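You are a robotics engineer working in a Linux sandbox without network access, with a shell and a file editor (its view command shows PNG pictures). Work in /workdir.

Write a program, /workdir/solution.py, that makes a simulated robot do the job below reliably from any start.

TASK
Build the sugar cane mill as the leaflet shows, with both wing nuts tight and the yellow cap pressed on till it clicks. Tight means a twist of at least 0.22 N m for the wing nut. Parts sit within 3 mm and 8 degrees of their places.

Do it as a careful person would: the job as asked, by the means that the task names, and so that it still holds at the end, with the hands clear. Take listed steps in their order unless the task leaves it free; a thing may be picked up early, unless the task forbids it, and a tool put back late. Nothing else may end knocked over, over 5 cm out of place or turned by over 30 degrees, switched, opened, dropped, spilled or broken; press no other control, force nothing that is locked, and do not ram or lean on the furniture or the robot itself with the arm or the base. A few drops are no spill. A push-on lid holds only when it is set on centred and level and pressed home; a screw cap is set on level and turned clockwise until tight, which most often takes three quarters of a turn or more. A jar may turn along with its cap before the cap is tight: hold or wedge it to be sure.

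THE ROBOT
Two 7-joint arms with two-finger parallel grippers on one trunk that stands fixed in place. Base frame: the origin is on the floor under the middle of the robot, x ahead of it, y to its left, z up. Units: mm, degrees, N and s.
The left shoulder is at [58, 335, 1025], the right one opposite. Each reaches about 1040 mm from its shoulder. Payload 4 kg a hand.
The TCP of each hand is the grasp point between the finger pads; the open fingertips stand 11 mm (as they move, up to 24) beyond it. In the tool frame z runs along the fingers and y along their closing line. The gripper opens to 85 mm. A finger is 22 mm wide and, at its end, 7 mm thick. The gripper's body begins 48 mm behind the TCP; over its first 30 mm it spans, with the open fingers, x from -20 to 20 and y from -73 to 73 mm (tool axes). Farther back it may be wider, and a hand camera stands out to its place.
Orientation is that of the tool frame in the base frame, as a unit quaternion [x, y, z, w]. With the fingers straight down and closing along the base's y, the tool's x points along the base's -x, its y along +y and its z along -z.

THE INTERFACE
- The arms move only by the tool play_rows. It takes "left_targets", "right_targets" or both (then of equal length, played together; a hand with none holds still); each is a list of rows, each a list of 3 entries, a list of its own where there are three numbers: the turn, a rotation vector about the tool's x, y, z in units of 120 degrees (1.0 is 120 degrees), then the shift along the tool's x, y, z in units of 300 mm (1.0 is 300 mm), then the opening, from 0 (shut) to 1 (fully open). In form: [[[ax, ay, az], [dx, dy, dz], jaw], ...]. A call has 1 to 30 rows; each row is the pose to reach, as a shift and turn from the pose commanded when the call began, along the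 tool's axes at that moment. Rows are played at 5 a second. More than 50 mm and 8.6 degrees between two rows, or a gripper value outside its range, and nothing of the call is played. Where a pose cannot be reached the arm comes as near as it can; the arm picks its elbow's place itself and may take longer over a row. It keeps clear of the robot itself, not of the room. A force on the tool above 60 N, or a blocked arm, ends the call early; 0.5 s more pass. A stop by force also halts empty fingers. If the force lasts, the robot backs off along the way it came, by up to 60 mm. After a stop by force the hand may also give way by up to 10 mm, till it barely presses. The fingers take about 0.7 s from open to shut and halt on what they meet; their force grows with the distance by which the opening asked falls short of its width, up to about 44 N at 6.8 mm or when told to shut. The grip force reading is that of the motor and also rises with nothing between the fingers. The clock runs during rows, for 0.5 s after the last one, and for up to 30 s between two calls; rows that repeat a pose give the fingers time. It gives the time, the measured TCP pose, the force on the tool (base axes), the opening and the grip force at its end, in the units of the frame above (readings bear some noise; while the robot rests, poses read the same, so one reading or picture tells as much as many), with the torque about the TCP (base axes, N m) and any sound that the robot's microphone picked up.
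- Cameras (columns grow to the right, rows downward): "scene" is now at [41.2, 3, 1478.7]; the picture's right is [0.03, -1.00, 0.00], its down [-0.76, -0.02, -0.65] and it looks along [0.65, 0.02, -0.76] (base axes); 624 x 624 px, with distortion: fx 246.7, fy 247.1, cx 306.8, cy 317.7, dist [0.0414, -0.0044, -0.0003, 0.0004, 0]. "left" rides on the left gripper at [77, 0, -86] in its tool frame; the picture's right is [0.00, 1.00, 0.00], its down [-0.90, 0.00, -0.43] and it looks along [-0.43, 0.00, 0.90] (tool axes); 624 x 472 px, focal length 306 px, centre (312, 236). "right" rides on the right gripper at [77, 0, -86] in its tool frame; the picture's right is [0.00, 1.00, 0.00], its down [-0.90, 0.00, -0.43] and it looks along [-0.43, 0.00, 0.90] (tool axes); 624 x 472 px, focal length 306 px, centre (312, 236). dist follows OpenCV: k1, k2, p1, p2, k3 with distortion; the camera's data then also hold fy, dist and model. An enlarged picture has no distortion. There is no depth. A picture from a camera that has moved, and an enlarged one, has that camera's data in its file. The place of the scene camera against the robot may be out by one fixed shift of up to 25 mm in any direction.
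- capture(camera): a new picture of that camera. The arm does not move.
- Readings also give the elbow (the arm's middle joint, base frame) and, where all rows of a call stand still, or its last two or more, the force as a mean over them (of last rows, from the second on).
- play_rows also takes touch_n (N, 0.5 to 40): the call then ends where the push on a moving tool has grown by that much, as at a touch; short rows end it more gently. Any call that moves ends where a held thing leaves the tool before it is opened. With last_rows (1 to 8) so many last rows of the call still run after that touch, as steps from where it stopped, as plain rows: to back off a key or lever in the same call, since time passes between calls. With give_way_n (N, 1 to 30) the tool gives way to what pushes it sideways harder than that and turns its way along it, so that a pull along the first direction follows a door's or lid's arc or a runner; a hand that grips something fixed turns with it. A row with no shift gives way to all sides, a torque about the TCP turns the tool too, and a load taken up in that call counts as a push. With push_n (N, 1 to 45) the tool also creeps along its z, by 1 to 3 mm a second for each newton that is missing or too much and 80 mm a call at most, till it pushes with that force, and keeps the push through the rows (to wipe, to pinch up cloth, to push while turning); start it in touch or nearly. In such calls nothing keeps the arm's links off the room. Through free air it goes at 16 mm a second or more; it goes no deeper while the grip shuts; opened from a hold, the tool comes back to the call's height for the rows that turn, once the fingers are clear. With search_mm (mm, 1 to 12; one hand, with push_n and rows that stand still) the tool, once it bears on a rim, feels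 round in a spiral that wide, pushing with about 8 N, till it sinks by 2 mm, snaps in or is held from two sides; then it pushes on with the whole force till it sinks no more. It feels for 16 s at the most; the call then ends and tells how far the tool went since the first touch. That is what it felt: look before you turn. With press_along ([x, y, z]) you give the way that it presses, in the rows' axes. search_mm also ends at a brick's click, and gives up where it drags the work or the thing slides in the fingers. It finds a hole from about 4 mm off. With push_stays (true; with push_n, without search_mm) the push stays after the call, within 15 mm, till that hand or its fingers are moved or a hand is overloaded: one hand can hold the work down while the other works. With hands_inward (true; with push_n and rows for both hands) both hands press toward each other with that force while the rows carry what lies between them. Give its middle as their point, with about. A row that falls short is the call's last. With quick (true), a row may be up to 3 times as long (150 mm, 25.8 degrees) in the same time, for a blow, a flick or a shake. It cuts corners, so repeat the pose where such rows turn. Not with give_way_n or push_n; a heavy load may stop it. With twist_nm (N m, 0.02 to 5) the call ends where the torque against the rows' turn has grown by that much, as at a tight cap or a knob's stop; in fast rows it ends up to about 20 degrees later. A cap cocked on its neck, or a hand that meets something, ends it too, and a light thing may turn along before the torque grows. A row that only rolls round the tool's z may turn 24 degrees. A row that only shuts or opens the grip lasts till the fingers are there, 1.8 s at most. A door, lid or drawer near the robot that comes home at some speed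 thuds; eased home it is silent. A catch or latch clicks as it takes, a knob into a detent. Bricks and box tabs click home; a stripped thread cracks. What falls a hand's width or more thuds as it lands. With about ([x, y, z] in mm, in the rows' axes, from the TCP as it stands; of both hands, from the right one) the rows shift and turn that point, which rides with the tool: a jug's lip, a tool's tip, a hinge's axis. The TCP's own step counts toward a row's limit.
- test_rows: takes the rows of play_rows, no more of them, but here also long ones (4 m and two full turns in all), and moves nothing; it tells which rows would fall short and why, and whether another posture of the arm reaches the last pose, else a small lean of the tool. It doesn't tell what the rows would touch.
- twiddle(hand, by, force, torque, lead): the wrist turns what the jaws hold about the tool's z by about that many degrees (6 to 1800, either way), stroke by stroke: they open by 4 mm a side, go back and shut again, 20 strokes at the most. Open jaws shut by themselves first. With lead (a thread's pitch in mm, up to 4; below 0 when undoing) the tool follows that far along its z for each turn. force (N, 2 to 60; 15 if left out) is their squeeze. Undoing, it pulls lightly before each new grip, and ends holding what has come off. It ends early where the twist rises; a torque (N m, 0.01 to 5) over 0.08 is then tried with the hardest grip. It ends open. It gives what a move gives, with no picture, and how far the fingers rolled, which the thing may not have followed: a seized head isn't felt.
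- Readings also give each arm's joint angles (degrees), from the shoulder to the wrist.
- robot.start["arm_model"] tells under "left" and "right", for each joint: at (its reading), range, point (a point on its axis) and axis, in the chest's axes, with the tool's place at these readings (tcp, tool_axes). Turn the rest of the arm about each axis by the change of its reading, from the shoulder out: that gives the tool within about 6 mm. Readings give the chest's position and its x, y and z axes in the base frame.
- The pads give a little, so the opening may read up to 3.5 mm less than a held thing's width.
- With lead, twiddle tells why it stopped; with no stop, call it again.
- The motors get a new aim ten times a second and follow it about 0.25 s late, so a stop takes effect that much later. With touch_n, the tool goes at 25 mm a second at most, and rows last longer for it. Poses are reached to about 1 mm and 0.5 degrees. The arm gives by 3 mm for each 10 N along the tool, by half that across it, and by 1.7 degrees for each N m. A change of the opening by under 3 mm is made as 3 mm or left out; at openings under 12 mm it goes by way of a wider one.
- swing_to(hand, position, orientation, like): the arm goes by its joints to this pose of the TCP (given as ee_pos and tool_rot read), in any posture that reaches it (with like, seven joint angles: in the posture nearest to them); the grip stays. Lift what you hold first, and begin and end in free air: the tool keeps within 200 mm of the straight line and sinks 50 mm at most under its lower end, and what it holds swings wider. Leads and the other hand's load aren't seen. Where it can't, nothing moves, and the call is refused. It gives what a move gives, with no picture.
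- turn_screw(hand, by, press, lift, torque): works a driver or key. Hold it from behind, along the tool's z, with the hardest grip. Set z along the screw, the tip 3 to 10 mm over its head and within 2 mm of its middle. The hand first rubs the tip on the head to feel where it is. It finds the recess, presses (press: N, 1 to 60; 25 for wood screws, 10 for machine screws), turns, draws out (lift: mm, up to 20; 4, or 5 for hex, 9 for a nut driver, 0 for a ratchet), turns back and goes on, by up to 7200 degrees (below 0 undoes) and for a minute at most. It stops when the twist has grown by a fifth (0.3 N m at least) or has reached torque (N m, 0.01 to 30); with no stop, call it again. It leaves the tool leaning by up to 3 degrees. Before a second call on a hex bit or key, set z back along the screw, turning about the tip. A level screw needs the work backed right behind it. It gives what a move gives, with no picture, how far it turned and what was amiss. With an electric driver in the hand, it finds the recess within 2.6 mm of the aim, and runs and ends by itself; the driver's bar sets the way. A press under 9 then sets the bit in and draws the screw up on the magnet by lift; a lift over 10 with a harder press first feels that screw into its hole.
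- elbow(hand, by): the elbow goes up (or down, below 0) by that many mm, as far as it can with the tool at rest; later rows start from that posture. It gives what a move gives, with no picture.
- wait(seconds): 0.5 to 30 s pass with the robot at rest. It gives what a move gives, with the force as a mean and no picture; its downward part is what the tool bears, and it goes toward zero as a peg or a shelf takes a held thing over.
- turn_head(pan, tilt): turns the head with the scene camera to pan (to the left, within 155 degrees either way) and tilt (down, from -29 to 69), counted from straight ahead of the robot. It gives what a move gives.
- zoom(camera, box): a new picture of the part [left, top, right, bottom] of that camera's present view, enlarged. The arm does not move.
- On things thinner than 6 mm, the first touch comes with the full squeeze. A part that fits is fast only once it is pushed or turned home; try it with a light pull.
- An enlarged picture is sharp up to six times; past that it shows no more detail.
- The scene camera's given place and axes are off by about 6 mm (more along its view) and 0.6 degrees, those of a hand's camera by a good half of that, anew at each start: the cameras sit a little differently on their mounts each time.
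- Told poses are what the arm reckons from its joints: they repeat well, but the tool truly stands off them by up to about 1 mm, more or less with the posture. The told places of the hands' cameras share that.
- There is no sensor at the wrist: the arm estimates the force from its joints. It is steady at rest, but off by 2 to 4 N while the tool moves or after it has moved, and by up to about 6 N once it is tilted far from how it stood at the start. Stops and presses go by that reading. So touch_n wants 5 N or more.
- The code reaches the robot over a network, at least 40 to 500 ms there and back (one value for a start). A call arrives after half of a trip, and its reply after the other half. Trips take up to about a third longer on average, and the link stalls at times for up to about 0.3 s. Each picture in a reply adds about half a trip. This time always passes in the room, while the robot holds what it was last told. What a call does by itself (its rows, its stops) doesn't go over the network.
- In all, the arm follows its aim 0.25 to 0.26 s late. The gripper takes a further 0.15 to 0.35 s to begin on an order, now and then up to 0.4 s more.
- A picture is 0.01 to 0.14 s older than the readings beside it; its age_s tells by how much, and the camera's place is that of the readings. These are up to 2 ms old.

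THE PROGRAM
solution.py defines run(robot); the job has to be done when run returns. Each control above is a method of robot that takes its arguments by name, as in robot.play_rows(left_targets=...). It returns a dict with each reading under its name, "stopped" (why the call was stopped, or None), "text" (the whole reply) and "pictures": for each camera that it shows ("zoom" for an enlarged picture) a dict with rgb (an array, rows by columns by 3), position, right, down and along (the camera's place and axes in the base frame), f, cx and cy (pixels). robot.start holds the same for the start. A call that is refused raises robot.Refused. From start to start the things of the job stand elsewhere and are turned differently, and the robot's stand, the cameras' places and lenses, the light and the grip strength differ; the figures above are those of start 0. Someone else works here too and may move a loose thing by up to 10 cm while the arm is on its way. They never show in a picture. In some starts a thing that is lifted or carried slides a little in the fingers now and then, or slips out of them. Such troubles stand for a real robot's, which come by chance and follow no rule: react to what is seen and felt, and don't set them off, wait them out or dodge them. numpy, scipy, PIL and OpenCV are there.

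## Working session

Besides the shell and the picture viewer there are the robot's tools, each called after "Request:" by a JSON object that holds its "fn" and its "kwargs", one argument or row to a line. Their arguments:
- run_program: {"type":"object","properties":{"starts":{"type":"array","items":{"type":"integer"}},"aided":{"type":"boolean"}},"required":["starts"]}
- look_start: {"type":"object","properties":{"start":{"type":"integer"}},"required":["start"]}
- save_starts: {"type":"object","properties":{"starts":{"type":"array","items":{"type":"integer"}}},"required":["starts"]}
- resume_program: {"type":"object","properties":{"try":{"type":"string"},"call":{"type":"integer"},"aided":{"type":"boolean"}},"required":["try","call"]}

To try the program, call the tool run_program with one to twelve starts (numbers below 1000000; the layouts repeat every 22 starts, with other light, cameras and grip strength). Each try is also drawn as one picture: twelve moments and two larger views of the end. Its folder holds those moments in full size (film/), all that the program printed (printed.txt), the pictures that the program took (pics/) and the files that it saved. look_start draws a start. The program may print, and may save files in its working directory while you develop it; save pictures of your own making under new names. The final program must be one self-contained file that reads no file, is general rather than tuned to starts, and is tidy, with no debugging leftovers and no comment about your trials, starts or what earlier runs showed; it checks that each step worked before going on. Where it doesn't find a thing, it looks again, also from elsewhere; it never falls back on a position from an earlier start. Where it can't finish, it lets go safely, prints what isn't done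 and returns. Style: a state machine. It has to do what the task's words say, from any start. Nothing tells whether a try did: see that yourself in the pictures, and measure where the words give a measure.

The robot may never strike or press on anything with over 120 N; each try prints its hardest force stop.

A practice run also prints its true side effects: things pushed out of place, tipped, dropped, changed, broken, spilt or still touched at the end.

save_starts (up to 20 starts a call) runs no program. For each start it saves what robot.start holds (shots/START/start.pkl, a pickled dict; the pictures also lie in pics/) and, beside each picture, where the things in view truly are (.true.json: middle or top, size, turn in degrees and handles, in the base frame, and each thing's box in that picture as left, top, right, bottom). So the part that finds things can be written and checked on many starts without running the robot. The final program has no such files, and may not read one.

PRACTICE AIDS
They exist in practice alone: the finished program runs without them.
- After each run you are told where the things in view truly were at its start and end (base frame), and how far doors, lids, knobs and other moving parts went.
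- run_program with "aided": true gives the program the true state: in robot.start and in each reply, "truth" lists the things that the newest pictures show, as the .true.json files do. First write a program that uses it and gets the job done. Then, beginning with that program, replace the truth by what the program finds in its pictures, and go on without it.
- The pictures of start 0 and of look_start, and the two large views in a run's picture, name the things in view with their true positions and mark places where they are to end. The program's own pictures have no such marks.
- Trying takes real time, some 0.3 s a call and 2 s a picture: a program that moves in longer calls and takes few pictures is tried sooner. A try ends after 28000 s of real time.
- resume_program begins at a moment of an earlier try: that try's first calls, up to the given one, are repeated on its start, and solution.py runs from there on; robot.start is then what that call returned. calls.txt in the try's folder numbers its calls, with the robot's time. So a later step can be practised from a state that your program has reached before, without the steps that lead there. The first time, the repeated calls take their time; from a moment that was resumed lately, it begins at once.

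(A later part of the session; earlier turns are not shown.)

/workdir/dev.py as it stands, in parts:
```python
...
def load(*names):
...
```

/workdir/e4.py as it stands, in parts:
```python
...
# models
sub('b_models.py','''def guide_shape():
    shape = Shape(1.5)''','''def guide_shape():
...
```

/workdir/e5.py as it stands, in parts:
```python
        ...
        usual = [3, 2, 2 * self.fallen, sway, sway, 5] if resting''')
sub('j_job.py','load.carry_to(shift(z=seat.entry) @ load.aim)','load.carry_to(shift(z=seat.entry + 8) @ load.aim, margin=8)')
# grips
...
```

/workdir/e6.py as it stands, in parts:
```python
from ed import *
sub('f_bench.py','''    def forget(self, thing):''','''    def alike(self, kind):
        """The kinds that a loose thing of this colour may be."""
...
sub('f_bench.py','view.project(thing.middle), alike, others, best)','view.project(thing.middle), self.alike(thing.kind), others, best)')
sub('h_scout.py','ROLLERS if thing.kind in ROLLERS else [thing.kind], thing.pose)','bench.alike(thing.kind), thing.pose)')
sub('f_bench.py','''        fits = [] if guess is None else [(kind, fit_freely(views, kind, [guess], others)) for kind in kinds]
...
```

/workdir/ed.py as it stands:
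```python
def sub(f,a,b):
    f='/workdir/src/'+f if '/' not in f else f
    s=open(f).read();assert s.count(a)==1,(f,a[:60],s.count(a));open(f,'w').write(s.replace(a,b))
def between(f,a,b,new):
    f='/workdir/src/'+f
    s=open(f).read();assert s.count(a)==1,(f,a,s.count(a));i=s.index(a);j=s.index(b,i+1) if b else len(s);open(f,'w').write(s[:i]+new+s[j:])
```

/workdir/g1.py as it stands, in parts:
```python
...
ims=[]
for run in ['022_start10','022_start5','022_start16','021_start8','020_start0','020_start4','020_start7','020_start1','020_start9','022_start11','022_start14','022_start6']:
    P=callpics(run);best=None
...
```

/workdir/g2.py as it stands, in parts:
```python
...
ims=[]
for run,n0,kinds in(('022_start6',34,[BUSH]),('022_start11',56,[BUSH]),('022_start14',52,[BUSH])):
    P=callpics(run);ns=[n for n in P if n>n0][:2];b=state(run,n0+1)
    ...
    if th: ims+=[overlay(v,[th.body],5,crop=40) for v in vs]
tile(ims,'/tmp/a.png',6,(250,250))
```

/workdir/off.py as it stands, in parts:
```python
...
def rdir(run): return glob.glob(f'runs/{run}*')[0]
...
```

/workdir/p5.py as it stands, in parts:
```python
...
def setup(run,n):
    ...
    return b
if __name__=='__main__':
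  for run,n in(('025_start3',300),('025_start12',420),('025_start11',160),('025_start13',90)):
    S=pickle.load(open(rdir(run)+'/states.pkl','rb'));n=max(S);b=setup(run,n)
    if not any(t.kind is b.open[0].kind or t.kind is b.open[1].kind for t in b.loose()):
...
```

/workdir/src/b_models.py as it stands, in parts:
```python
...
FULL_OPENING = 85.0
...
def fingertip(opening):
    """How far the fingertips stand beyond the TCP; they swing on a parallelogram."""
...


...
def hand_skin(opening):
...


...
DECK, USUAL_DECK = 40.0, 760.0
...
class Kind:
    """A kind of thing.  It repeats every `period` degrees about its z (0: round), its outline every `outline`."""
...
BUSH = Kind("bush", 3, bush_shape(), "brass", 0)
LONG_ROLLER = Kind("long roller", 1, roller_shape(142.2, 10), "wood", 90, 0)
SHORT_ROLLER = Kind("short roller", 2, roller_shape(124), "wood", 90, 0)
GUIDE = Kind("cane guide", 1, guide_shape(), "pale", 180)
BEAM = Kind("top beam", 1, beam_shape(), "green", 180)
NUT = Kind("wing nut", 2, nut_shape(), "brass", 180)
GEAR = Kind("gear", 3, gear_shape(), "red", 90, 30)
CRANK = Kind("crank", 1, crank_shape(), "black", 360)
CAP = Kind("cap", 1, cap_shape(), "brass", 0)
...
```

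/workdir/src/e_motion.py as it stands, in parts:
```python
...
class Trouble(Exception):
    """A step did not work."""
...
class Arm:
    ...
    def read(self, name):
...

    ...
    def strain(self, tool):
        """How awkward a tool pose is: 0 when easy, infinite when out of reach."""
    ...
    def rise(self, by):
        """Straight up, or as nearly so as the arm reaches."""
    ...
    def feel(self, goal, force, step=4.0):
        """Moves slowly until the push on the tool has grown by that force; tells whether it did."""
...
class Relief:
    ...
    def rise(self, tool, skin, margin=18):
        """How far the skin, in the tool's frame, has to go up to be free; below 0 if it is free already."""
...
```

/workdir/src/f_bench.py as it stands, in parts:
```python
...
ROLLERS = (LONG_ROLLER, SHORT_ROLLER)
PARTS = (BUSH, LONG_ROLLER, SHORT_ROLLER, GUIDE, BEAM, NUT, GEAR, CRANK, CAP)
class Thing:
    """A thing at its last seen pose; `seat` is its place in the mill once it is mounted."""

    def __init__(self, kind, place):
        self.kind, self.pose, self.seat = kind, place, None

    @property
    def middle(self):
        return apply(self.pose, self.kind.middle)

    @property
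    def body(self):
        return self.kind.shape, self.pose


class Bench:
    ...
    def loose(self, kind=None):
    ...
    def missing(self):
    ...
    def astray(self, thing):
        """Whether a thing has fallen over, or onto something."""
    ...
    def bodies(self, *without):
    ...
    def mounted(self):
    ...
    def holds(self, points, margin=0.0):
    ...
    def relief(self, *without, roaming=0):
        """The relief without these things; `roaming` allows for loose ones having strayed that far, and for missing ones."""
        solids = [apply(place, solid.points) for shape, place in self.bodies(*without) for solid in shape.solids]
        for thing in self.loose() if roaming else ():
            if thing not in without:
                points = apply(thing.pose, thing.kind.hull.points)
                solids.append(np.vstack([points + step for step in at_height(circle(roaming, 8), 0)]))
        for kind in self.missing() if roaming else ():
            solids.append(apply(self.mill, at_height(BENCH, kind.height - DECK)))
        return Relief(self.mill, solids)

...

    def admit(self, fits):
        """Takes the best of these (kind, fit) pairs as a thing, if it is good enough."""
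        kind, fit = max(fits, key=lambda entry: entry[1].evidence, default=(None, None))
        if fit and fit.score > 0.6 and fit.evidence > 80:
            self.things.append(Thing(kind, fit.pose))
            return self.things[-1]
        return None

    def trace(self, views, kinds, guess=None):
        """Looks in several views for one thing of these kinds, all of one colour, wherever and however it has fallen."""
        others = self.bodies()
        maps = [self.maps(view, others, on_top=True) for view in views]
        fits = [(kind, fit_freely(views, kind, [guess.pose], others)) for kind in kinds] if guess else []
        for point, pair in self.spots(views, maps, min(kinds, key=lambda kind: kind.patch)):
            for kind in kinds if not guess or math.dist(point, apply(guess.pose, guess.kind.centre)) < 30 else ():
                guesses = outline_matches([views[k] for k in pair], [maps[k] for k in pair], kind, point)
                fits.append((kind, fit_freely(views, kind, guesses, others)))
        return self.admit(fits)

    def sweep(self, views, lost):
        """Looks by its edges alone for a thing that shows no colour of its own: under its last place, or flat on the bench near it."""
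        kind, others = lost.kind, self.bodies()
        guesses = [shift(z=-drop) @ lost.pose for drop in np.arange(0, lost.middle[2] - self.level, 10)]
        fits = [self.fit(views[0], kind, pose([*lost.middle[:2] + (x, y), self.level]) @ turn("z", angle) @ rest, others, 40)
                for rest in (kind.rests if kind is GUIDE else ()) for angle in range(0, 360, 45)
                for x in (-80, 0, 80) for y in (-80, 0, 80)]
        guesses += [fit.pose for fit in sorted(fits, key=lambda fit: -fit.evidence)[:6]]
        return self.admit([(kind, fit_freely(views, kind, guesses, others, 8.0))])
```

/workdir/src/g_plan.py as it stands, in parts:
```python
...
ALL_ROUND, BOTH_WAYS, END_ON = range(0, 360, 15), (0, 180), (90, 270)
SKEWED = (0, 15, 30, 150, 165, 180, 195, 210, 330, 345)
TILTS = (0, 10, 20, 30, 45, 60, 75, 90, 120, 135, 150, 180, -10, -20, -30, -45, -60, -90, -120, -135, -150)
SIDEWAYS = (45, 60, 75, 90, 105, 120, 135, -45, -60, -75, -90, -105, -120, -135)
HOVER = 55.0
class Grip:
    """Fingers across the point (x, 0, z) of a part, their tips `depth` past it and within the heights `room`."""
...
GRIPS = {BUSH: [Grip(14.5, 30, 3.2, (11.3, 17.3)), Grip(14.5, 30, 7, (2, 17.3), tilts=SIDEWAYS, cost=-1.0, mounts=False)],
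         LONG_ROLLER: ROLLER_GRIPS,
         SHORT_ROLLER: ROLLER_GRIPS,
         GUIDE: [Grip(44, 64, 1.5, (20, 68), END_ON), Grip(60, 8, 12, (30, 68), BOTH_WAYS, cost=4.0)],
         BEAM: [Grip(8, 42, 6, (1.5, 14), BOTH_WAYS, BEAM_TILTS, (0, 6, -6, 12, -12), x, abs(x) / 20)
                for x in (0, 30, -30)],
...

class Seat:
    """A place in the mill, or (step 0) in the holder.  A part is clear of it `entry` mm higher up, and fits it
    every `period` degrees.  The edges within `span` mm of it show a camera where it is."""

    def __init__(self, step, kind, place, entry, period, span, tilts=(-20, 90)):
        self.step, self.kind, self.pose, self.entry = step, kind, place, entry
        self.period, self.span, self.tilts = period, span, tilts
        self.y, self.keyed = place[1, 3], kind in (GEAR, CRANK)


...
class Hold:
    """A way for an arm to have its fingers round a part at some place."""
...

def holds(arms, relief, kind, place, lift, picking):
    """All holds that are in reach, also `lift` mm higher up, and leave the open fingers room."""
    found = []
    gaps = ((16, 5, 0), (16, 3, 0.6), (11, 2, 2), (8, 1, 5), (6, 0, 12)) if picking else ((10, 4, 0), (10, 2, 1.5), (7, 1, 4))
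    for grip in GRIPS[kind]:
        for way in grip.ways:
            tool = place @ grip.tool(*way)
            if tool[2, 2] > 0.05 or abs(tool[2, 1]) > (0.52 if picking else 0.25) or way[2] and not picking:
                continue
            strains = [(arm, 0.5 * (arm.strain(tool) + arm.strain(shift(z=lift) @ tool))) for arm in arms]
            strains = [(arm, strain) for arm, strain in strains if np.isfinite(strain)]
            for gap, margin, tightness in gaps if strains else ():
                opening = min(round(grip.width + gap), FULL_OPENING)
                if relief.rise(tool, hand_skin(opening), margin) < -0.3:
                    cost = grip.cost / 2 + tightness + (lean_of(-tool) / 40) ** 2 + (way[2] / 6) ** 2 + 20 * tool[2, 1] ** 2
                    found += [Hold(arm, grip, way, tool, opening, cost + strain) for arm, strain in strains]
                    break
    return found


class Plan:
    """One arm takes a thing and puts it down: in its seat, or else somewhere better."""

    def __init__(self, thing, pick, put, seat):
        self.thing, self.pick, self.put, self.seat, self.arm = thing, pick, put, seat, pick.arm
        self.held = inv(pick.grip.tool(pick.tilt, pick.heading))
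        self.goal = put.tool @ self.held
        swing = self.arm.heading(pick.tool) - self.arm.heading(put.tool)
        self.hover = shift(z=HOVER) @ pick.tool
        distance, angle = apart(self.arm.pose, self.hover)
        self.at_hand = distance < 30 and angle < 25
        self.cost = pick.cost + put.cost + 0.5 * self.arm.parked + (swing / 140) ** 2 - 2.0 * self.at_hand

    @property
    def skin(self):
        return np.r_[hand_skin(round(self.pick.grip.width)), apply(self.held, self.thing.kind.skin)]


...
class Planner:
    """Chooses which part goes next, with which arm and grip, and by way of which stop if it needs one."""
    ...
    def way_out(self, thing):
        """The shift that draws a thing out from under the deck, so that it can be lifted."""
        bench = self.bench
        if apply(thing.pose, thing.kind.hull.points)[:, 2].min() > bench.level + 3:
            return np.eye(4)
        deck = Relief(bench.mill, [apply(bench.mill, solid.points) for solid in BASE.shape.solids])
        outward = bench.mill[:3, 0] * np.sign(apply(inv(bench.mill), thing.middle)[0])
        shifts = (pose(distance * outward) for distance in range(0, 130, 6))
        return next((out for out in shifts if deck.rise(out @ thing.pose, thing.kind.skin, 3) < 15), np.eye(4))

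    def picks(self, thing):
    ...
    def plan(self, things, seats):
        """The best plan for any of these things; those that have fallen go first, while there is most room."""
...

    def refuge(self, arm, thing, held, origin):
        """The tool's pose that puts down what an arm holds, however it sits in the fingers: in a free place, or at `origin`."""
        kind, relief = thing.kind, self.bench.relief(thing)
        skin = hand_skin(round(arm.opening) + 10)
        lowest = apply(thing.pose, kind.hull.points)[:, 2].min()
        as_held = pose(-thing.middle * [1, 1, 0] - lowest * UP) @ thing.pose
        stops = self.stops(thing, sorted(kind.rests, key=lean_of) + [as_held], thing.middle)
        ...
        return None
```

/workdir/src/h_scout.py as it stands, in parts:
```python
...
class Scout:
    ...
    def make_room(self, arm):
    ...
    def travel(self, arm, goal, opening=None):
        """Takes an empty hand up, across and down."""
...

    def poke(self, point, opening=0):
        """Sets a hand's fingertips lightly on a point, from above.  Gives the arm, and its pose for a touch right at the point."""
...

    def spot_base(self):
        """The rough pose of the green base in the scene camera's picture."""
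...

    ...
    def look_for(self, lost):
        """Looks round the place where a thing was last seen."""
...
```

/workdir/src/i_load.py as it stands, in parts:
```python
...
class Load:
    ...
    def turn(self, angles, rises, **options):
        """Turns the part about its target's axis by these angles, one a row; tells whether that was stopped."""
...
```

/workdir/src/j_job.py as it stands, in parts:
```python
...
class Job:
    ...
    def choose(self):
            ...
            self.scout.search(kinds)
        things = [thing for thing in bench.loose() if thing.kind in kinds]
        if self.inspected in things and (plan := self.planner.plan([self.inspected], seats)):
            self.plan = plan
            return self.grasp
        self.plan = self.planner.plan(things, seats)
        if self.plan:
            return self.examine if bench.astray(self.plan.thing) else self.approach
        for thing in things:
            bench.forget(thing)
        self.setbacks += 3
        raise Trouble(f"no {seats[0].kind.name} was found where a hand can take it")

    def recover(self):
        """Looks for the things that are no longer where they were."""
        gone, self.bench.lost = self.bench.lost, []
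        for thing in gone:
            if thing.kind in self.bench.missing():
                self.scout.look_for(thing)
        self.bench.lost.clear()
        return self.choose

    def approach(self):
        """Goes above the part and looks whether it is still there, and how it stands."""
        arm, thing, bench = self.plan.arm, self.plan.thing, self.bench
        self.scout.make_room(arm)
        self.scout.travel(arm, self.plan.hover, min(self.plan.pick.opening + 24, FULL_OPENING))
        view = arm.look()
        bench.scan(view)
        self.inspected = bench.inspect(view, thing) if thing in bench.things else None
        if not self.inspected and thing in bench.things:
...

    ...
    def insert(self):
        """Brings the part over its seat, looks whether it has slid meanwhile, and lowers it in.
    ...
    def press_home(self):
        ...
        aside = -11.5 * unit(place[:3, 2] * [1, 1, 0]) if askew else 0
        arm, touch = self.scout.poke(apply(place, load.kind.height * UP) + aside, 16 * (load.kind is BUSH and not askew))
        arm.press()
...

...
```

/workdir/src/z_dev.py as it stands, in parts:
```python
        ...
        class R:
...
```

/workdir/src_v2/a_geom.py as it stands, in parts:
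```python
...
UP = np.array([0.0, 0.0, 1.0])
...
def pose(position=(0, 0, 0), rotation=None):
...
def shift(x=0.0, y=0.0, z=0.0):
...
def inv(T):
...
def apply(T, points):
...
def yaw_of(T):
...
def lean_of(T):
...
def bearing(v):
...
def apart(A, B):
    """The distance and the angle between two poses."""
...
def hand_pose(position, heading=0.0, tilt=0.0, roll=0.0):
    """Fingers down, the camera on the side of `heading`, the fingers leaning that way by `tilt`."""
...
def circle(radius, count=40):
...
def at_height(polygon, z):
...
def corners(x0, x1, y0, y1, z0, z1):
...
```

```bash
cd /workdir && cat > p6.py <<'E'
# random drop poses -> does the planner get the part into its seat?   p6.py kind n seed
from p5 import *
RUNS=['022_start10','022_start11','022_start14','022_start16','022_start3','022_start5','025_start12','025_start13','025_start2','025_start6']
def scene(kind,rng):
    run=RUNS[rng.integers(len(RUNS))];S=pickle.load(open(rdir(run)+'/states.pkl','rb'));b=setup(run,min(S))
    ks=[i for i,s in enumerate(b.open) if s.kind is kind];k=ks[rng.integers(len(ks))]
    if kind in ROLLERS:
        r=b.open[3:6];rng.shuffle(r);b.open[3:6]=r;k=[i for i,s in enumerate(b.open) if s.kind is kind][rng.integers(kind.count)]
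    for s in b.open[:k]:
        t=b.loose(s.kind)[0];t.seat=s;t.pose=b.mill@s.pose
    b.open=b.open[k:];t=b.loose(kind)[rng.integers(len(b.loose(kind)))];return run,b,t
def dropped(b,t,rng):
    kind=t.kind;R=b.relief(t);a,g=t.middle,apply(b.mill,b.open[0].pose[:3,3]);tight=rng.random()<.5
    while True:
        c=a+(g-a)*rng.uniform(0,1.1)+rng.normal(0,70,3);rest=kind.rests[rng.integers(len(kind.rests))]
        if kind in ROLLERS: rest=kind.rests[1]
        lv=[b.level,b.level+DECK,b.level+22][rng.choice(3,p=[.5,.4,.1])]
        yaw=rng.uniform(0,360)
        if kind in ROLLERS and tight: yaw=yaw_of(b.mill)+90*rng.integers(4)+rng.normal(0,5)
        p=pose([*c[:2],lv])@turn('z',yaw)@pose(-apply(rest,kind.middle)*[1,1,0])@rest@turn('z',rng.uniform(0,360)*(not kind.outline))
        m=apply(p,kind.middle)
        if not b.holds(m,20) or R.rise(p,kind.skin,0)>1 or R.rise(pose([*m[:2],lv]),at_height(circle(3,4),0),0)<-1: continue
        if tight and R.rise(p,kind.skin,6)<1: continue
        return p,lv-b.level
def case(kind,seed):
    rng=np.random.default_rng(seed);run,b,t=scene(kind,rng);t.pose,lv=dropped(b,t,rng);return run,b,t,lv
if __name__=='__main__':
  kind=[q for q in PARTS if q.name.startswith(sys.argv[1])][0];ok=0
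  seeds=range(int(sys.argv[3]),int(sys.argv[3])+int(sys.argv[2])) if sys.argv[2].isdigit() else eval(sys.argv[3])
  for seed in seeds:
    run,b,t,lv=case(kind,seed);P=Planner(b.arms,b);seats=[s for s in b.open if s.step==b.open[0].step and s.kind is kind];t0=time.time()
    out=f'{seed} {run[9:]} {apply(inv(b.mill),t.middle)[:2].round()} h{lv:.0f} lean{lean_of(t.pose):.0f}:'
    for i in range(5):
        p=P.plan([t],seats)
        if not p: out+=f' FAIL picks {len(P.picks(t))}';break
        out+=f' {p.arm.side[0]}{GRIPS[kind].index(p.pick.grip)},{p.pick.tilt},g{p.pick.opening-p.pick.grip.width:.0f}({p.cost:.0f})'
        if p.seat: ok+=1;break
        t.pose=p.goal;out+=f'>{lean_of(t.pose):.0f}'
    else: out+=' FAIL loop'
    if 'FAIL' in out or len(sys.argv)>4: print(out,f'{time.time()-t0:.0f}s',flush=True)
  print(kind.name,ok,'of',len(seeds))
E
(timeout 550 python p6.py bush 40 0 v > /tmp/o1 2>&1 &  timeout 550 python p6.py short 24 0 v > /tmp/o2 2>&1; wait); cat /tmp/o1 /tmp/o2
```

```text
0 2 [41. 89.] h40 lean64: l1,60,g16(6)>0 l0,0,g16(2) 1s
1 3 [-51. 127.] h40 lean90: l1,-105,g16(5)>64 r0,45,g16(9) 17s
2 2 [-87. -57.] h40 lean180: r1,120,g16(10)>64 r0,20,g16(5) 5s
3 2 [ 75. -51.] h0 lean90: FAIL picks 0 1s
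4 13 [  33. -183.] h0 lean64: r0,30,g16(9) 0s
5 12 [ -9. 285.] h0 lean64: l1,75,g16(6)>64 l0,45,g16(6) 5s
6 3 [ 78. 242.] h0 lean90: FAIL picks 0 0s
7 6 [-145.  164.] h0 lean90: r1,105,g16(6)>64 l0,45,g16(6) 6s
8 13 [ 75. 111.] h0 lean90: l0,90,g16(5)>64 l0,45,g16(6) 4s
9 3 [163. 174.] h0 lean0: l0,20,g16(2) 0s
10 13 [  63. -184.] h0 lean180: r1,135,g16(9)>90 l0,45,g16(8) 7s
11 11 [41. -9.] h40 lean0: r0,0,g16(2) 1s
12 12 [-102.  478.] h0 lean0: l0,10,g16(4) 1s
13 2 [ 94. 142.] h0 lean64: l1,60,g16(7)>0 l0,0,g16(1) 1s
14 11 [-26. 106.] h40 lean64: r0,45,g16(9) 0s
15 6 [157.  60.] h0 lean64: r0,60,g16(12) 0s
16 5 [ 22. 100.] h40 lean0: l0,-10,g16(4) 0s
17 13 [223. 138.] h0 lean90: l1,120,g6(21)>64 l0,20,g16(4) 5s
18 2 [  57. -178.] h0 lean90: r1,75,g16(4)>64 r0,30,g16(4) 3s
19 5 [38. 84.] h40 lean180: l0,180,g16(4)>180 l1,135,g16(7)>90 r0,45,g16(10) 22s
20 2 [35.  9.] h40 lean180: r1,-135,g16(8)>90 l0,45,g16(8) 6s
21 16 [92. 88.] h0 lean0: l0,0,g16(2) 0s
22 13 [ 79. 114.] h0 lean0: l0,0,g16(2) 0s
23 10 [147. 457.] h0 lean90: FAIL picks 0 0s
24 16 [16. -3.] h40 lean90: l1,-90,g16(3)>64 l0,30,g16(5) 3s
25 5 [ -46. -183.] h0 lean90: r0,45,g16(11) 0s
26 2 [121.  34.] h0 lean0: FAIL picks 0 1s
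27 10 [-28. 114.] h40 lean90: FAIL picks 0 0s
28 12 [-81. 377.] h22 lean180: l1,-135,g16(8)>90 r0,45,g16(10) 18s
29 6 [-113.  150.] h0 lean0: r0,10,g16(4) 1s
30 11 [-14. 208.] h0 lean64: FAIL picks 0 1s
31 5 [77. 43.] h0 lean0: l0,0,g16(3) 0s
32 2 [122.  39.] h0 lean180: FAIL picks 2 12s
33 2 [ 38. -81.] h40 lean64: FAIL picks 0 0s
34 10 [-94. -30.] h0 lean90: FAIL picks 0 1s
35 11 [ 79. 270.] h0 lean0: l0,0,g16(3) 0s
36 16 [ 75. -41.] h0 lean90: l0,90,g16(4)>64 l0,45,g16(6) 3s
37 11 [-14. 531.] h0 lean180: l1,-135,g16(6)>90 r0,60,g16(10) 17s
38 14 [-181.  -35.] h0 lean90: r0,60,g16(8)>0 r0,0,g16(1) 1s
39 6 [-115.   32.] h0 lean64: r1,-45,g16(8)>0 r0,0,g16(3) 4s
bush 31 of 40
0 2 [ 61. -53.] h40 lean90: l2,-75,g16(12)>0 l0,0,g16(2) 6s
1 3 [ 19. 220.] h0 lean90: l4,-75,g8(25)>0 l0,0,g16(3) 5s
2 2 [ 85. 238.] h0 lean90: l1,90,g16(4)>90 l1,60,g16(9) 7s
3 2 [166. 438.] h0 lean90: l1,-60,g16(7)>0 l0,0,g16(3) 2s
4 13 [86. 85.] h0 lean90: l5,-105,g8(29)>90 l1,-60,g16(8)>0 l0,0,g16(3) 11s
5 12 [61. 84.] h40 lean90: l1,90,g16(15)>0 l0,0,g16(3) 8s
6 3 [ -9. 267.] h0 lean90: l4,-60,g8(24)>0 l0,0,g16(2) 6s
7 6 [-165.  105.] h0 lean90: r1,45,g16(8)>0 r0,10,g16(3) 5s
8 13 [179. 366.] h0 lean90: l1,60,g16(11) 1s
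9 3 [226. 334.] h0 lean90: FAIL picks 0 1s
10 13 [ 34. -50.] h40 lean90: r1,75,g16(12)>0 r0,0,g16(2) 6s
11 11 [ 35. 193.] h0 lean90: l2,-75,g16(13)>0 l0,20,g16(4) 6s
12 12 [ 37. -37.] h40 lean90: r1,60,g16(12) 1s
13 2 [ 56. 209.] h0 lean90: l1,-60,g16(9)>0 l0,0,g16(3) 5s
14 11 [ 90. 149.] h0 lean90: l1,90,g16(15)>0 l0,10,g16(3) 7s
15 6 [111. 165.] h0 lean90: l2,45,g16(10) 1s
16 5 [136. 226.] h0 lean90: l1,90,g16(8)>90 l1,-60,g16(9)>0 l0,0,g16(3) 14s
17 13 [153.  78.] h0 lean90: l4,-75,g8(26)>0 l0,10,g16(3) 5s
18 2 [144.  77.] h0 lean90: l1,105,g16(8)>90 r2,60,g16(14)>0 l0,0,g16(3) 15s
19 5 [ 18. 247.] h0 lean90: l2,75,g11(18) 1s
20 2 [ 51. 468.] h0 lean90: l1,-60,g16(8)>0 l0,10,g16(3) 5s
21 16 [116. -50.] h0 lean90: l1,-60,g16(8)>0 l0,0,g16(3) 5s
22 13 [178. 311.] h0 lean90: l1,105,g16(6)>90 l1,45,g11(16) 8s
23 10 [111. 109.] h0 lean90: r5,-105,g8(29)>90 r1,60,g16(9) 7s
short roller 23 of 24
```

```bash
cd /workdir && cat > p7.py <<'E'
from p6 import *
kind=[q for q in PARTS if q.name.startswith(sys.argv[1])][0];ims=[]
for seed in eval(sys.argv[2]):
    run,b,t,lv=case(kind,seed);c=apply(inv(b.mill),t.middle);S=300;K=S/2/(70+kind.radius);im=np.full((S,S,3),230,np.uint8)
    sol=[(apply(inv(b.mill)@pl,s.points),sh is t.kind.shape and pl is t.pose) for sh,pl in b.bodies() for s in sh.solids]
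    for p,me in sorted(sol,key=lambda e:(e[1],e[0][:,2].max())):
        q=(p-c)[:,[1,0]]*-K+S/2;h=p[:,2].max()+40;g=int(np.clip(200-h*1.3,0,200))
        H=cv2.convexHull(np.int32(q));cv2.fillConvexPoly(im,H,(0,160,255) if me else (g,g+30,g));cv2.polylines(im,[H],1,(0,0,0))
    cv2.putText(im,f'{seed} l{lean_of(t.pose):.0f} {c[:2].round()}',(3,14),0,.45,(0,0,255));ims.append(im)
ims+=[0*ims[0]]*(-len(ims)%5);cv2.imwrite('/tmp/a.png',np.vstack([np.hstack(ims[i:i+5]) for i in range(0,len(ims),5)]))
E
python p7.py bush '(3,6,23,26,27,30,32,33,34)'
```

```text
(no output)
```

View /tmp/a.png

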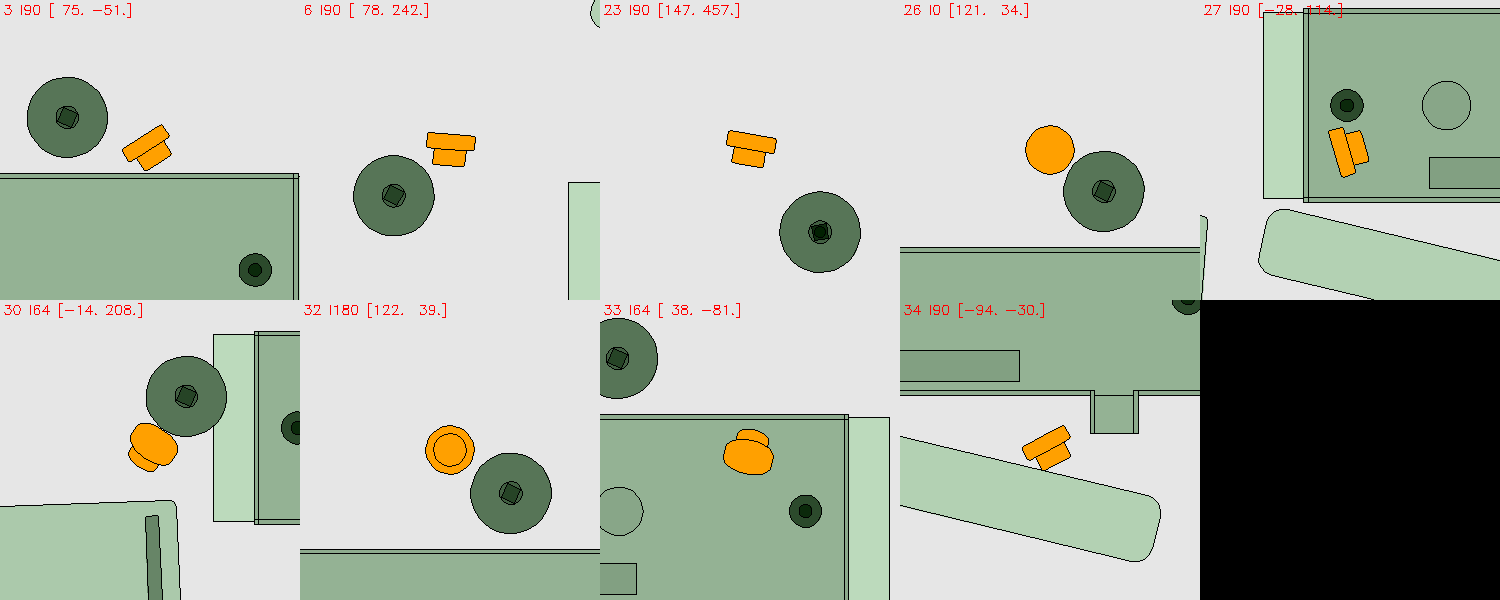

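```bash
cd /workdir && cp -r src src_v3 && python - <<'E'
from ed import sub,between
between('g_plan.py','class Grip:','class Seat:','''class Grip:
    """Fingers across the point (x, 0, z) of a part, their tips `depth` past it and within the heights `room`.
    A grip without `room` is for a part on its side; with a `twist` it closes along the part's axis."""

    def __init__(self, z, width, depth, room, headings=ALL_ROUND, tilts=TILTS, rolls=(0,), x=0.0, twist=0, cost=0.0, mounts=True):
        self.point, self.width, self.depth, self.room, self.twist = np.array([x, 0.0, z]), width, depth, room, twist
        self.ways, self.cost, self.mounts = list(itertools.product(tilts, headings, rolls)), cost, mounts

    @functools.lru_cache(maxsize=None)
    def tool(self, tilt, heading, roll=0):
        """The tool's pose in the part's frame; on a shallow part a leaning pad takes it near its lower corner."""
        if not self.room:
            upright, limit = 90 * np.sign(tilt), self.depth
        elif abs(tilt) > 90:
            upright, limit = 180 * np.sign(tilt), self.room[1] - self.point[2]
        else:
            upright, limit = 0, self.point[2] - self.room[0]
        tip, half = fingertip(self.width), self.width / 2 + 6.7
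        aside = np.clip((tilt - upright) / 9, -5, 5) if self.depth < 7 or not self.room else 0.0
        tool = hand_pose(self.point, heading, tilt, roll) @ turn("z", self.twist) @ shift(aside, 0, self.depth - tip)
        down = hand_pose(self.point, heading, upright)[:3, 2]
        reach = np.max((apply(tool, corners(-6.5, 6.5, -half, half, tip - 30, tip - 4.5)) - self.point) @ down) + 4.5
        return pose(min(0.0, limit - reach) * down) @ tool


def spare(*where, cost, **how):
    """A grip that only serves to move or turn a part."""
    return Grip(*where, cost=cost, mounts=False, **how)


def end_grips(z, width, depth, headings=ALL_ROUND):
    return [spare(z, width, depth, None, headings, (90,), twist=twist, cost=10.0) for twist in (90, -90)]


ROLLER_GRIPS = [Grip(95, 14, 6, (88.5, 120), tilts=(0, 10, 20, 30, -10, -20)),
                Grip(55, 50, 12, (25, 80), tilts=(30,) + SIDEWAYS, cost=2.0),
                Grip(72, 50, 9, (25, 90), tilts=(30,) + SIDEWAYS, cost=4.0),
                spare(32, 50, 9, (15, 80), tilts=SIDEWAYS, cost=6.0),
                spare(98, 14, 10, (88.5, 120), tilts=SIDEWAYS, cost=14.0),
                spare(6, 14, 10, (-20, 13.7), tilts=SIDEWAYS, cost=20.0), *end_grips(51.1, 71, -9.5)]
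BEAM_TILTS = (0, 10, 20, 30, 40, -10, -20, -30)
GRIPS = {BUSH: [Grip(14.5, 30, 3.2, (11.3, 17.3)), spare(14.5, 30, 7, (2, 17.3), tilts=SIDEWAYS, cost=-1.0),
                spare(4.5, 20, 3.5, (0, 8), tilts=(135, 150, 180, -135, -150), cost=4.0), *end_grips(9.5, 19, 3)],
         LONG_ROLLER: ROLLER_GRIPS,
         SHORT_ROLLER: ROLLER_GRIPS,
         GUIDE: [Grip(44, 64, 1.5, (20, 68), END_ON), Grip(60, 8, 12, (30, 68), BOTH_WAYS, cost=4.0), *end_grips(35, 70, 2.5, END_ON)],
         BEAM: [Grip(8, 42, 6, (1.5, 14), BOTH_WAYS, BEAM_TILTS, (0, 6, -6, 12, -12), x, cost=abs(x) / 20) for x in (0, 30, -30)],
         NUT: [Grip(6, 18, 4.3, (1.7, 18.3), SKEWED), spare(14, 40, 7, (3, 18.3), END_ON, cost=3.0),
               spare(14, 38.2, 7.8, None, (68.5, 111.5, 248.5, 291.5), SIDEWAYS, cost=3.0)]
         + [spare(16, 4, 3.3, (12.7, 18.3), BOTH_WAYS, x=x, cost=6.0) for x in (15, -15)],
         GEAR: [Grip(16, 26, 4.5, (11.5, 20.3)), spare(5, 59, 3.5, (1.5, 20), range(15, 360, 30), cost=5.0), *end_grips(11, 22, 5)],
         CRANK: [Grip(8, 26, 6.3, (1.7, 14), SKEWED), spare(56, 22, 9, (30, 68), x=88, cost=3.0)],
         CAP: [Grip(8, 24, 5, (3, 15.3)), *end_grips(8.5, 17, 6)]}


''')
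E
cat > /tmp/t3.py <<'E'
import sys;sys.path.insert(0,'/workdir')
from p5 import *
for k in PARTS: print(k.name,[(round(lean_of(r)),round(bearing(-r[2,:3]))) for r in k.rests])
import re
old={};src=open('src_v3/g_plan.py').read();exec(src[:src.index('class Seat')],globals().copy() if 0 else (G:=dict(globals())))
for k in PARTS:
    for g in G['GRIPS'][k]:
        n=[h for h in GRIPS[k] if h.width==g.width and (h.point==g.point).all() and h.depth==g.depth][0]
        d={w[0] for w in g.ways if abs(g.tool(*w)-n.tool(*w)).max()>.01}
        if d: print(k.name,g.width,d)
E
python /tmp/t3.py; python p5.py
```

```text
bush [(0, -180), (90, 0), (64, 0), (180, 0)]
long roller [(0, -180), (90, 0)]
short roller [(0, -180), (90, 0), (180, 0)]
cane guide [(0, -180), (90, -180), (90, -90), (180, 0)]
top beam [(0, -180), (90, -90), (180, 0)]
wing nut [(0, -180), (90, -111), (90, 111), (90, -104), (90, 104), (131, -90), (180, 0)]
gear [(0, -180), (90, -165), (180, 0)]
crank [(0, -180), (86, -87), (86, 87)]
cap [(0, -180), (90, 0), (180, 0)]
bush 30 {-150, 180, 150}
cane guide 64 {-150, 180, 150}
wing nut 18 {-150, 180, 150}
wing nut 4 {-150, 180, 150}
wing nut 4 {-150, 180, 150}
gear 26 {-150, 180, 150}
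gear 59 {-150, 180, 150}
crank 26 {-150, 180, 150}
cap 24 {-150, 180, 150}
025_start3 wing nut [-139.97  129.58  -31.02] lean 90 picks 14 Counter({(38.2, 75): 2, (38.2, 90): 2, (38.2, 105): 2, (38.2, 60): 1, (38.2, 120): 1, (38.2, -45): 1, (38.2, -60): 1, (38.2, -75): 1, (38.2, -90): 1, (38.2, -105): 1, (38.2, -120): 1}) rests [0, 90, 90, 90, 90, 131, 180]
025_start12 wing nut [-141.98  250.21  -31.02] lean 90 picks 0 Counter() rests [0, 90, 90, 90, 90, 131, 180]
025_start11 short roller [214.08  92.47 -15.08] lean 90 picks 4 Counter({(71, 90): 4}) rests [0, 90, 180]
025_start13 bush [-70.83 175.19 -30.5 ] lean 180 picks 8 Counter({(20, 180): 4, (30, 180): 2, (20, -150): 2}) rests [0, 90, 64, 180]
```

```bash
cd /workdir && python - <<'E'
from ed import sub,between
sub('g_plan.py',"(68.5, 111.5, 248.5, 291.5), SIDEWAYS","[way + skew for way in END_ON for skew in (14, 21, -14, -21)], SIDEWAYS")
sub('g_plan.py',"spare(14, 38.2, 7.8","spare(14, 39, 7.8")
between('g_plan.py','def holds(','class Plan:','''def holds(arms, relief, kind, place, lift, picking):
    """All holds that are in reach, also `lift` mm higher up, and leave the open fingers room.
    The fingers may take a fallen part a little higher up than its grip says."""
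    found, slack = [], 1.5 * (picking and lean_of(place) > 4)
    gaps = ((16, 5, 0), (16, 3, 0.6), (11, 2, 2), (8, 1, 5), (6, 0, 12)) if picking else ((10, 4, 0), (10, 2, 1.5), (7, 1, 4))
    for grip in GRIPS[kind]:
        for way in grip.ways:
            tool = place @ grip.tool(*way)
            if tool[2, 2] > 0.05 or abs(tool[2, 1]) > (0.52 if picking else 0.25) or way[2] and not picking:
                continue
            strains = [(arm, 0.5 * (arm.strain(tool) + arm.strain(shift(z=lift) @ tool))) for arm in arms]
            strains = [(arm, strain) for arm, strain in strains if np.isfinite(strain)]
            for gap, margin, tightness in gaps if strains else ():
                opening = min(round(grip.width + gap), FULL_OPENING)
                if (rise := max(relief.rise(tool, hand_skin(opening), margin) + 0.3, 0)) <= slack:
                    cost = grip.cost / 2 + tightness + (lean_of(-tool) / 40) ** 2 + (way[2] / 6) ** 2 + 20 * tool[2, 1] ** 2
                    found += [Hold(arm, grip, way, shift(z=rise) @ tool, opening, cost + strain + 3 * rise) for arm, strain in strains]
                    break
    return found


''')
E
( (timeout 280 python p6.py bush x '(3,6,23,26,27,30,32,33,34)' v; timeout 280 python p6.py wing 24 0 v) > /tmp/o1 2>&1 &  (timeout 200 python p6.py cane 16 0 v; timeout 180 python p6.py gear 16 0 v; timeout 180 python p6.py cap 12 0 v) > /tmp/o2 2>&1; wait); cat /tmp/o1 /tmp/o2
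```

```text
3 2 [ 75. -51.] h0 lean90: FAIL picks 0 1s
6 3 [ 78. 242.] h0 lean90: r4,90,g8(25)>90 r0,45,g16(9) 8s
23 10 [147. 457.] h0 lean90: FAIL picks 0 0s
26 2 [121.  34.] h0 lean0: FAIL picks 0 1s
27 10 [-28. 114.] h40 lean90: r3,90,g16(15)>90 r0,45,g16(8) 6s
30 11 [-14. 208.] h0 lean64: l1,75,g6(15)>64 l0,45,g16(4) 4s
32 2 [122.  39.] h0 lean180: l2,135,g8(16)>90 l0,45,g16(9) 26s
33 2 [ 38. -81.] h40 lean64: l0,-60,g11(15)>64 r0,30,g16(5) 5s
34 10 [-94. -30.] h0 lean90: FAIL picks 0 1s
bush 5 of 9
0 2 [ 39. -36.] h40 lean180: FAIL picks 0 1s
1 3 [-81.  36.] h0 lean90: FAIL picks 0 0s
2 2 [147.   0.] h0 lean90: l2,120,g16(12)>90 l2,60,g11(12)>0 l0,0,g16(-0) 8s
3 2 [-92. 124.] h0 lean90: FAIL picks 0 0s
4 13 [  30. -257.] h0 lean90: r2,60,g16(13)>0 r0,0,g16(-0) 4s
5 12 [-111. -125.] h0 lean90: r2,45,g16(11)>0 r0,0,g16(-0) 5s
6 3 [-80.  66.] h0 lean131: FAIL picks 0 0s
7 6 [ -42. -101.] h40 lean180: r1,-150,g11(12)>131 FAIL picks 6 25s
8 13 [42. 42.] h40 lean90: FAIL picks 0 0s
9 3 [  57. -179.] h0 lean131: r1,-135,g16(5)>131 FAIL picks 4 23s
10 13 [  38. -102.] h40 lean90: FAIL picks 0 0s
11 11 [148. 383.] h0 lean90: l2,105,g16(9)>90 l2,45,g16(10)>0 l0,0,g16(-0) 7s
12 12 [123. -53.] h0 lean90: FAIL picks 0 0s
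13 2 [121.  20.] h0 lean131: FAIL picks 1 9s
14 11 [ 83. 101.] h0 lean90: FAIL picks 0 0s
15 6 [166. -20.] h0 lean131: r1,150,g16(6)>131 FAIL picks 3 24s
16 5 [ 71. 130.] h0 lean0: FAIL picks 0 0s
17 13 [-84.  18.] h0 lean90: FAIL picks 0 0s
18 2 [-79. 107.] h0 lean90: FAIL picks 0 0s
19 5 [79. 62.] h0 lean131: FAIL picks 0 0s
20 2 [ 42. 114.] h40 lean180: FAIL picks 0 0s
21 16 [112. 285.] h0 lean0: l0,0,g16(-0) 0s
22 13 [ 29. 192.] h0 lean131: FAIL picks 0 0s
23 10 [161. 311.] h0 lean90: l2,105,g16(5)>90 l2,45,g16(12)>0 r0,0,g16(2) 11s
wing nut 6 of 24
0 2 [-102.  267.] h0 lean180: l0,180,g16(1)>180 l1,-120,g16(11)>90 l1,-45,g16(10)>0 l0,0,g16(2) 9s
1 3 [-189.  295.] h0 lean90: l0,75,g6(21)>0 l0,0,g16(3) 2s
2 2 [  6. 101.] h40 lean0: l0,-45,g16(8)>0 l0,0,g16(2) 0s
3 2 [-165.  225.] h0 lean0: l0,0,g16(2) 0s
4 13 [-33. 209.] h22 lean0: l0,0,g16(3) 0s
5 12 [-28. 193.] h0 lean180: l1,150,g6(24)>90 l1,-60,g16(9)>0 l0,0,g16(3) 8s
6 3 [ 33. -60.] h40 lean0: FAIL picks 2 4s
7 6 [-126.  207.] h0 lean90: l0,75,g11(10)>0 r0,0,g16(2) 2s
8 13 [-107.   69.] h0 lean0: l0,0,g16(2) 0s
9 3 [-73. 117.] h0 lean0: l0,10,g16(2) 0s
10 13 [-172.   47.] h0 lean90: l1,-60,g16(10)>0 l0,0,g16(2) 1s
11 11 [-71.  -4.] h0 lean180: FAIL picks 0 0s
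12 12 [-74. 109.] h0 lean180: FAIL picks 1 1s
13 2 [-71. 184.] h0 lean90: l1,90,g16(14)>0 l0,0,g16(2) 2s
14 11 [ 50. -17.] h40 lean90: FAIL picks 0 0s
15 6 [-16. 322.] h22 lean180: r1,150,g6(25)>90 l1,-45,g16(10)>0 r0,0,g16(2) 4s
cane guide 12 of 16
0 2 [92. 38.] h0 lean0: l0,10,g6(17) 1s
1 3 [-87.   9.] h0 lean90: l0,60,g6(24) 0s
2 2 [  11. -330.] h0 lean0: r0,10,g16(1) 0s
3 2 [  90. -181.] h0 lean0: r0,10,g16(1) 0s
4 13 [101.  22.] h0 lean0: l0,10,g16(3) 0s
5 12 [ 90. -90.] h0 lean90: FAIL picks 1 6s
6 3 [-42. -62.] h40 lean90: r0,60,g8(18) 0s
7 6 [-136. -227.] h0 lean90: r0,45,g8(12) 0s
8 13 [ -68. -220.] h0 lean90: r0,60,g8(14) 0s
9 3 [-97.  80.] h0 lean0: l0,10,g16(2) 0s
10 13 [ 74. -47.] h0 lean90: FAIL picks 0 0s
11 11 [  91. -217.] h0 lean90: r1,90,g16(7)>90 r0,60,g8(11) 6s
12 12 [ 145. -238.] h0 lean90: r0,60,g8(12) 0s
13 2 [  49. -211.] h0 lean90: r1,90,g16(9)>90 r0,45,g8(12) 7s
14 11 [ -75. -198.] h0 lean180: r1,150,g16(16)>90 r0,60,g8(12) 16s
15 6 [  -8. -307.] h0 lean180: r1,-135,g16(11)>90 r0,45,g8(13) 7s
gear 14 of 16
0 2 [-75. -34.] h0 lean0: FAIL picks 0 1s
1 3 [ 201. -257.] h0 lean90: r0,60,g16(5) 0s
2 2 [ 40. -73.] h40 lean0: FAIL picks 0 1s
3 2 [ 37. 129.] h40 lean90: FAIL picks 0 0s
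4 13 [-170. -157.] h0 lean180: r0,135,g16(7)>90 r0,75,g16(5) 4s
5 12 [  93. -169.] h0 lean180: r0,-120,g16(7)>90 r0,60,g16(5) 5s
6 3 [-75.  53.] h0 lean90: l0,120,g8(15)>90 l0,60,g16(5) 5s
7 6 [-104. -135.] h0 lean90: r0,75,g16(7) 0s
8 13 [ -85. -387.] h0 lean0: r0,10,g16(-0) 0s
9 3 [  64. -184.] h0 lean180: r0,-120,g16(8)>90 r0,60,g16(5) 4s
10 13 [ -72. -176.] h0 lean90: r0,60,g16(7) 0s
11 11 [ 77. -87.] h0 lean90: FAIL picks 0 0s
cap 8 of 12
```

```bash
cd /workdir && python - <<'E'
from ed import sub,between
sub('b_models.py','''GEAR = Kind("gear"''','''NUT.rests.append(shift(z=9) @ turn("x", 90))
GEAR = Kind("gear"''')
sub('f_bench.py','''    """A thing at its last seen pose; `seat` is its place in the mill once it is mounted."""

    def __init__(self, kind, place):
        self.kind, self.pose, self.seat = kind, place, None
''','''    """A thing at its last seen pose; `seat` is its place in the mill once it is mounted.
    It is `doubtful` when it may have tumbled, until it has been looked at from several sides."""

    def __init__(self, kind, place):
        self.kind, self.pose, self.seat, self.doubtful = kind, place, None, False
''')
sub('f_bench.py','''    @property
    def body(self):''','''    @property
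    def points(self):
        return apply(self.pose, self.kind.hull.points)

    @property
    def body(self):''')
sub('f_bench.py','''                points = apply(thing.pose, thing.kind.hull.points)
                solids.append(np.vstack([points + step''','''                solids.append(np.vstack([thing.points + step''')
between('f_bench.py','    def admit(','    def trace(','''    def admit(self, fits):
        """Takes the best of these (kind, fit) pairs as a thing, if it is good enough and does not lie under the bench's top."""
        for kind, fit in sorted(fits, key=lambda entry: -entry[1].evidence):
            thing = Thing(kind, fit.pose)
            height = thing.points[:, 2].min() - self.level
            if fit.score > 0.6 and fit.evidence > 80 and height > -5:
                gap = min(height, height - DECK, key=abs)
                thing.pose = shift(z=-gap * (abs(gap) < 3 or height < 0)) @ fit.pose
                self.things.append(thing)
                return thing
        return None

''')
sub('f_bench.py',"np.arange(0, lost.middle[2] - self.level, 10)]","np.arange(0, max(lost.middle[2] - self.level, 1), 10)]")
sub('g_plan.py',"if apply(thing.pose, thing.kind.hull.points)[:, 2].min() > bench.level + 3:","if thing.points[:, 2].min() > bench.level + 3:")
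sub('g_plan.py',"lowest = apply(thing.pose, kind.hull.points)[:, 2].min()\n        as_held = pose(-thing.middle * [1, 1, 0] - lowest * UP)","as_held = pose(-thing.middle * [1, 1, 0] - thing.points[:, 2].min() * UP)")
sub('g_plan.py','''    def refuge(self''','''    def escapes(self, thing):
        """The level shifts that bring a cramped thing into the open without touching anything, the most promising first."""
        kind, relief, found = thing.kind, self.bench.relief(thing), []
        skin = kind.skin[apply(thing.pose, kind.skin)[:, 2] > thing.points[:, 2].min() + 1]
        for way in at_height(circle(1, 24), 0):
            rolling = not kind.outline and np.linalg.norm(np.cross(way, thing.pose[:3, 2] * [1, 1, 0]))
            for distance in range(10, 151, 10):
                place = pose(distance * way) @ thing.pose
                if relief.rise(place, skin, 0) > 1 or not self.bench.holds(apply(place, kind.middle), 50):
                    break
                crowding = sum(np.clip(relief.rise(place, skin, margin), 0, 80) / 80 for margin in (8, 18, 28, 48, 72))
                reach = min(min(arm.strain(hand_pose(place[:3, 3], bearing(place[:3, 3]), 15)) for arm in self.arms), 8)
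                found += [(crowding + reach / 4 + distance / 120 + rolling, distance * way)] * (distance > 10)
        return [way for _, way in sorted(found, key=lambda entry: entry[0])]

    def refuge(self''')
between('h_scout.py','    def poke(','    def spot_base(','''    def poses_on(self, point, opening, ways):
        """The arm and tool pose for fingertips on a point, and the first of these level `ways` that they can go from there."""
        relief, skin, choices = self.bench.relief(), hand_skin(opening), []
        for heading, tilt, roll in itertools.product(ALL_ROUND, (0, 5, 10, 20, 30, 45, -15, -30), (0, 20, -20)):
            tool = hand_pose((0, 0, 0), heading, tilt, roll)
            tips = apply(tool, skin)
            tool = pose(point - np.average(tips, 0, np.exp(3 * (tips[:, 2].min() - tips[:, 2])))) @ tool
            if relief.rise(tool, skin, 4) < 4:
                choices += [(arm.strain(tool) + arm.strain(shift(z=HOVER) @ tool) + (tilt / 5) ** 2 + (roll / 3) ** 2 + arm.parked
                             + apart(arm.pose, tool)[1] / 90, arm, tool) for arm in self.arms]
        choices = sorted((choice for choice in choices if np.isfinite(choice[0])), key=lambda choice: choice[0])
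        for way, (_, arm, tool) in itertools.product(ways, choices[:40]):
            tools = (pose(share * way) @ tool for share in np.linspace(1, 0, 12))
            if all(relief.rise(there, skin, 4) < 4 and np.isfinite(arm.strain(there)) for there in tools):
                return arm, tool, way
        raise Trouble("no hand reaches the spot that is to be touched")

    def poke(self, point, opening=0, ways=(0 * UP,)):
        """Sets a hand's fingertips lightly on a point, from above.  Gives what `poses_on` chose."""
        arm, tool, way = self.poses_on(point, opening, ways)
        self.make_room(arm)
        self.travel(arm, shift(z=12) @ tool, opening)
        if not arm.feel(shift(z=-12) @ tool, 8.0):
            raise Trouble("the fingertips met nothing")
        return arm, tool, way

''')
sub('j_job.py',"arm, touch = self.scout.poke(","arm, touch, _ = self.scout.poke(")
between('j_job.py','''        things = [thing for thing in bench.loose() if thing.kind in kinds]''','    def approach(','''        things = [thing for thing in bench.loose() if thing.kind in kinds]
        if not things:
            self.setbacks += 6
            raise Trouble(f"no {seats[0].kind.name} was found")
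        if self.inspected in things and (plan := self.planner.plan([self.inspected], seats)):
            self.plan = plan
            return self.grasp
        self.thing = max(things, key=lambda thing: (thing.doubtful, thing is self.inspected))
        if self.thing.doubtful:
            return self.examine
        if self.thing is self.inspected and (bench.astray(self.thing) or len(things) == 1) and self.drags < 4:
            return self.drag
        self.plan = self.planner.plan(things, seats)
        if not self.plan:
            return self.drag if self.thing is self.inspected else self.examine
        self.thing = self.plan.thing
        return self.examine if bench.astray(self.thing) else self.approach

    def recover(self):
        """Looks for the things that are no longer where they were."""
        bench, known = self.bench, list(self.bench.things)
        gone, bench.lost = bench.lost, []
        for thing in gone:
            if thing.kind in bench.missing():
                self.scout.look_for(thing)
        bench.lost.clear()
        return self.choose

''')
E
grep -n "things.append\|Thing(" src/f_bench.py src/h_scout.py src/j_job.py
```

```text
src/f_bench.py:124:                    best, found = evidence, Thing(kind, fit.pose)
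src/f_bench.py:159:                            self.things.append(thing)
src/f_bench.py:166:                self.things.append(Thing(GUIDE, fit.pose))
src/f_bench.py:197:            thing = Thing(kind, fit.pose)
src/f_bench.py:202:                self.things.append(thing)
```

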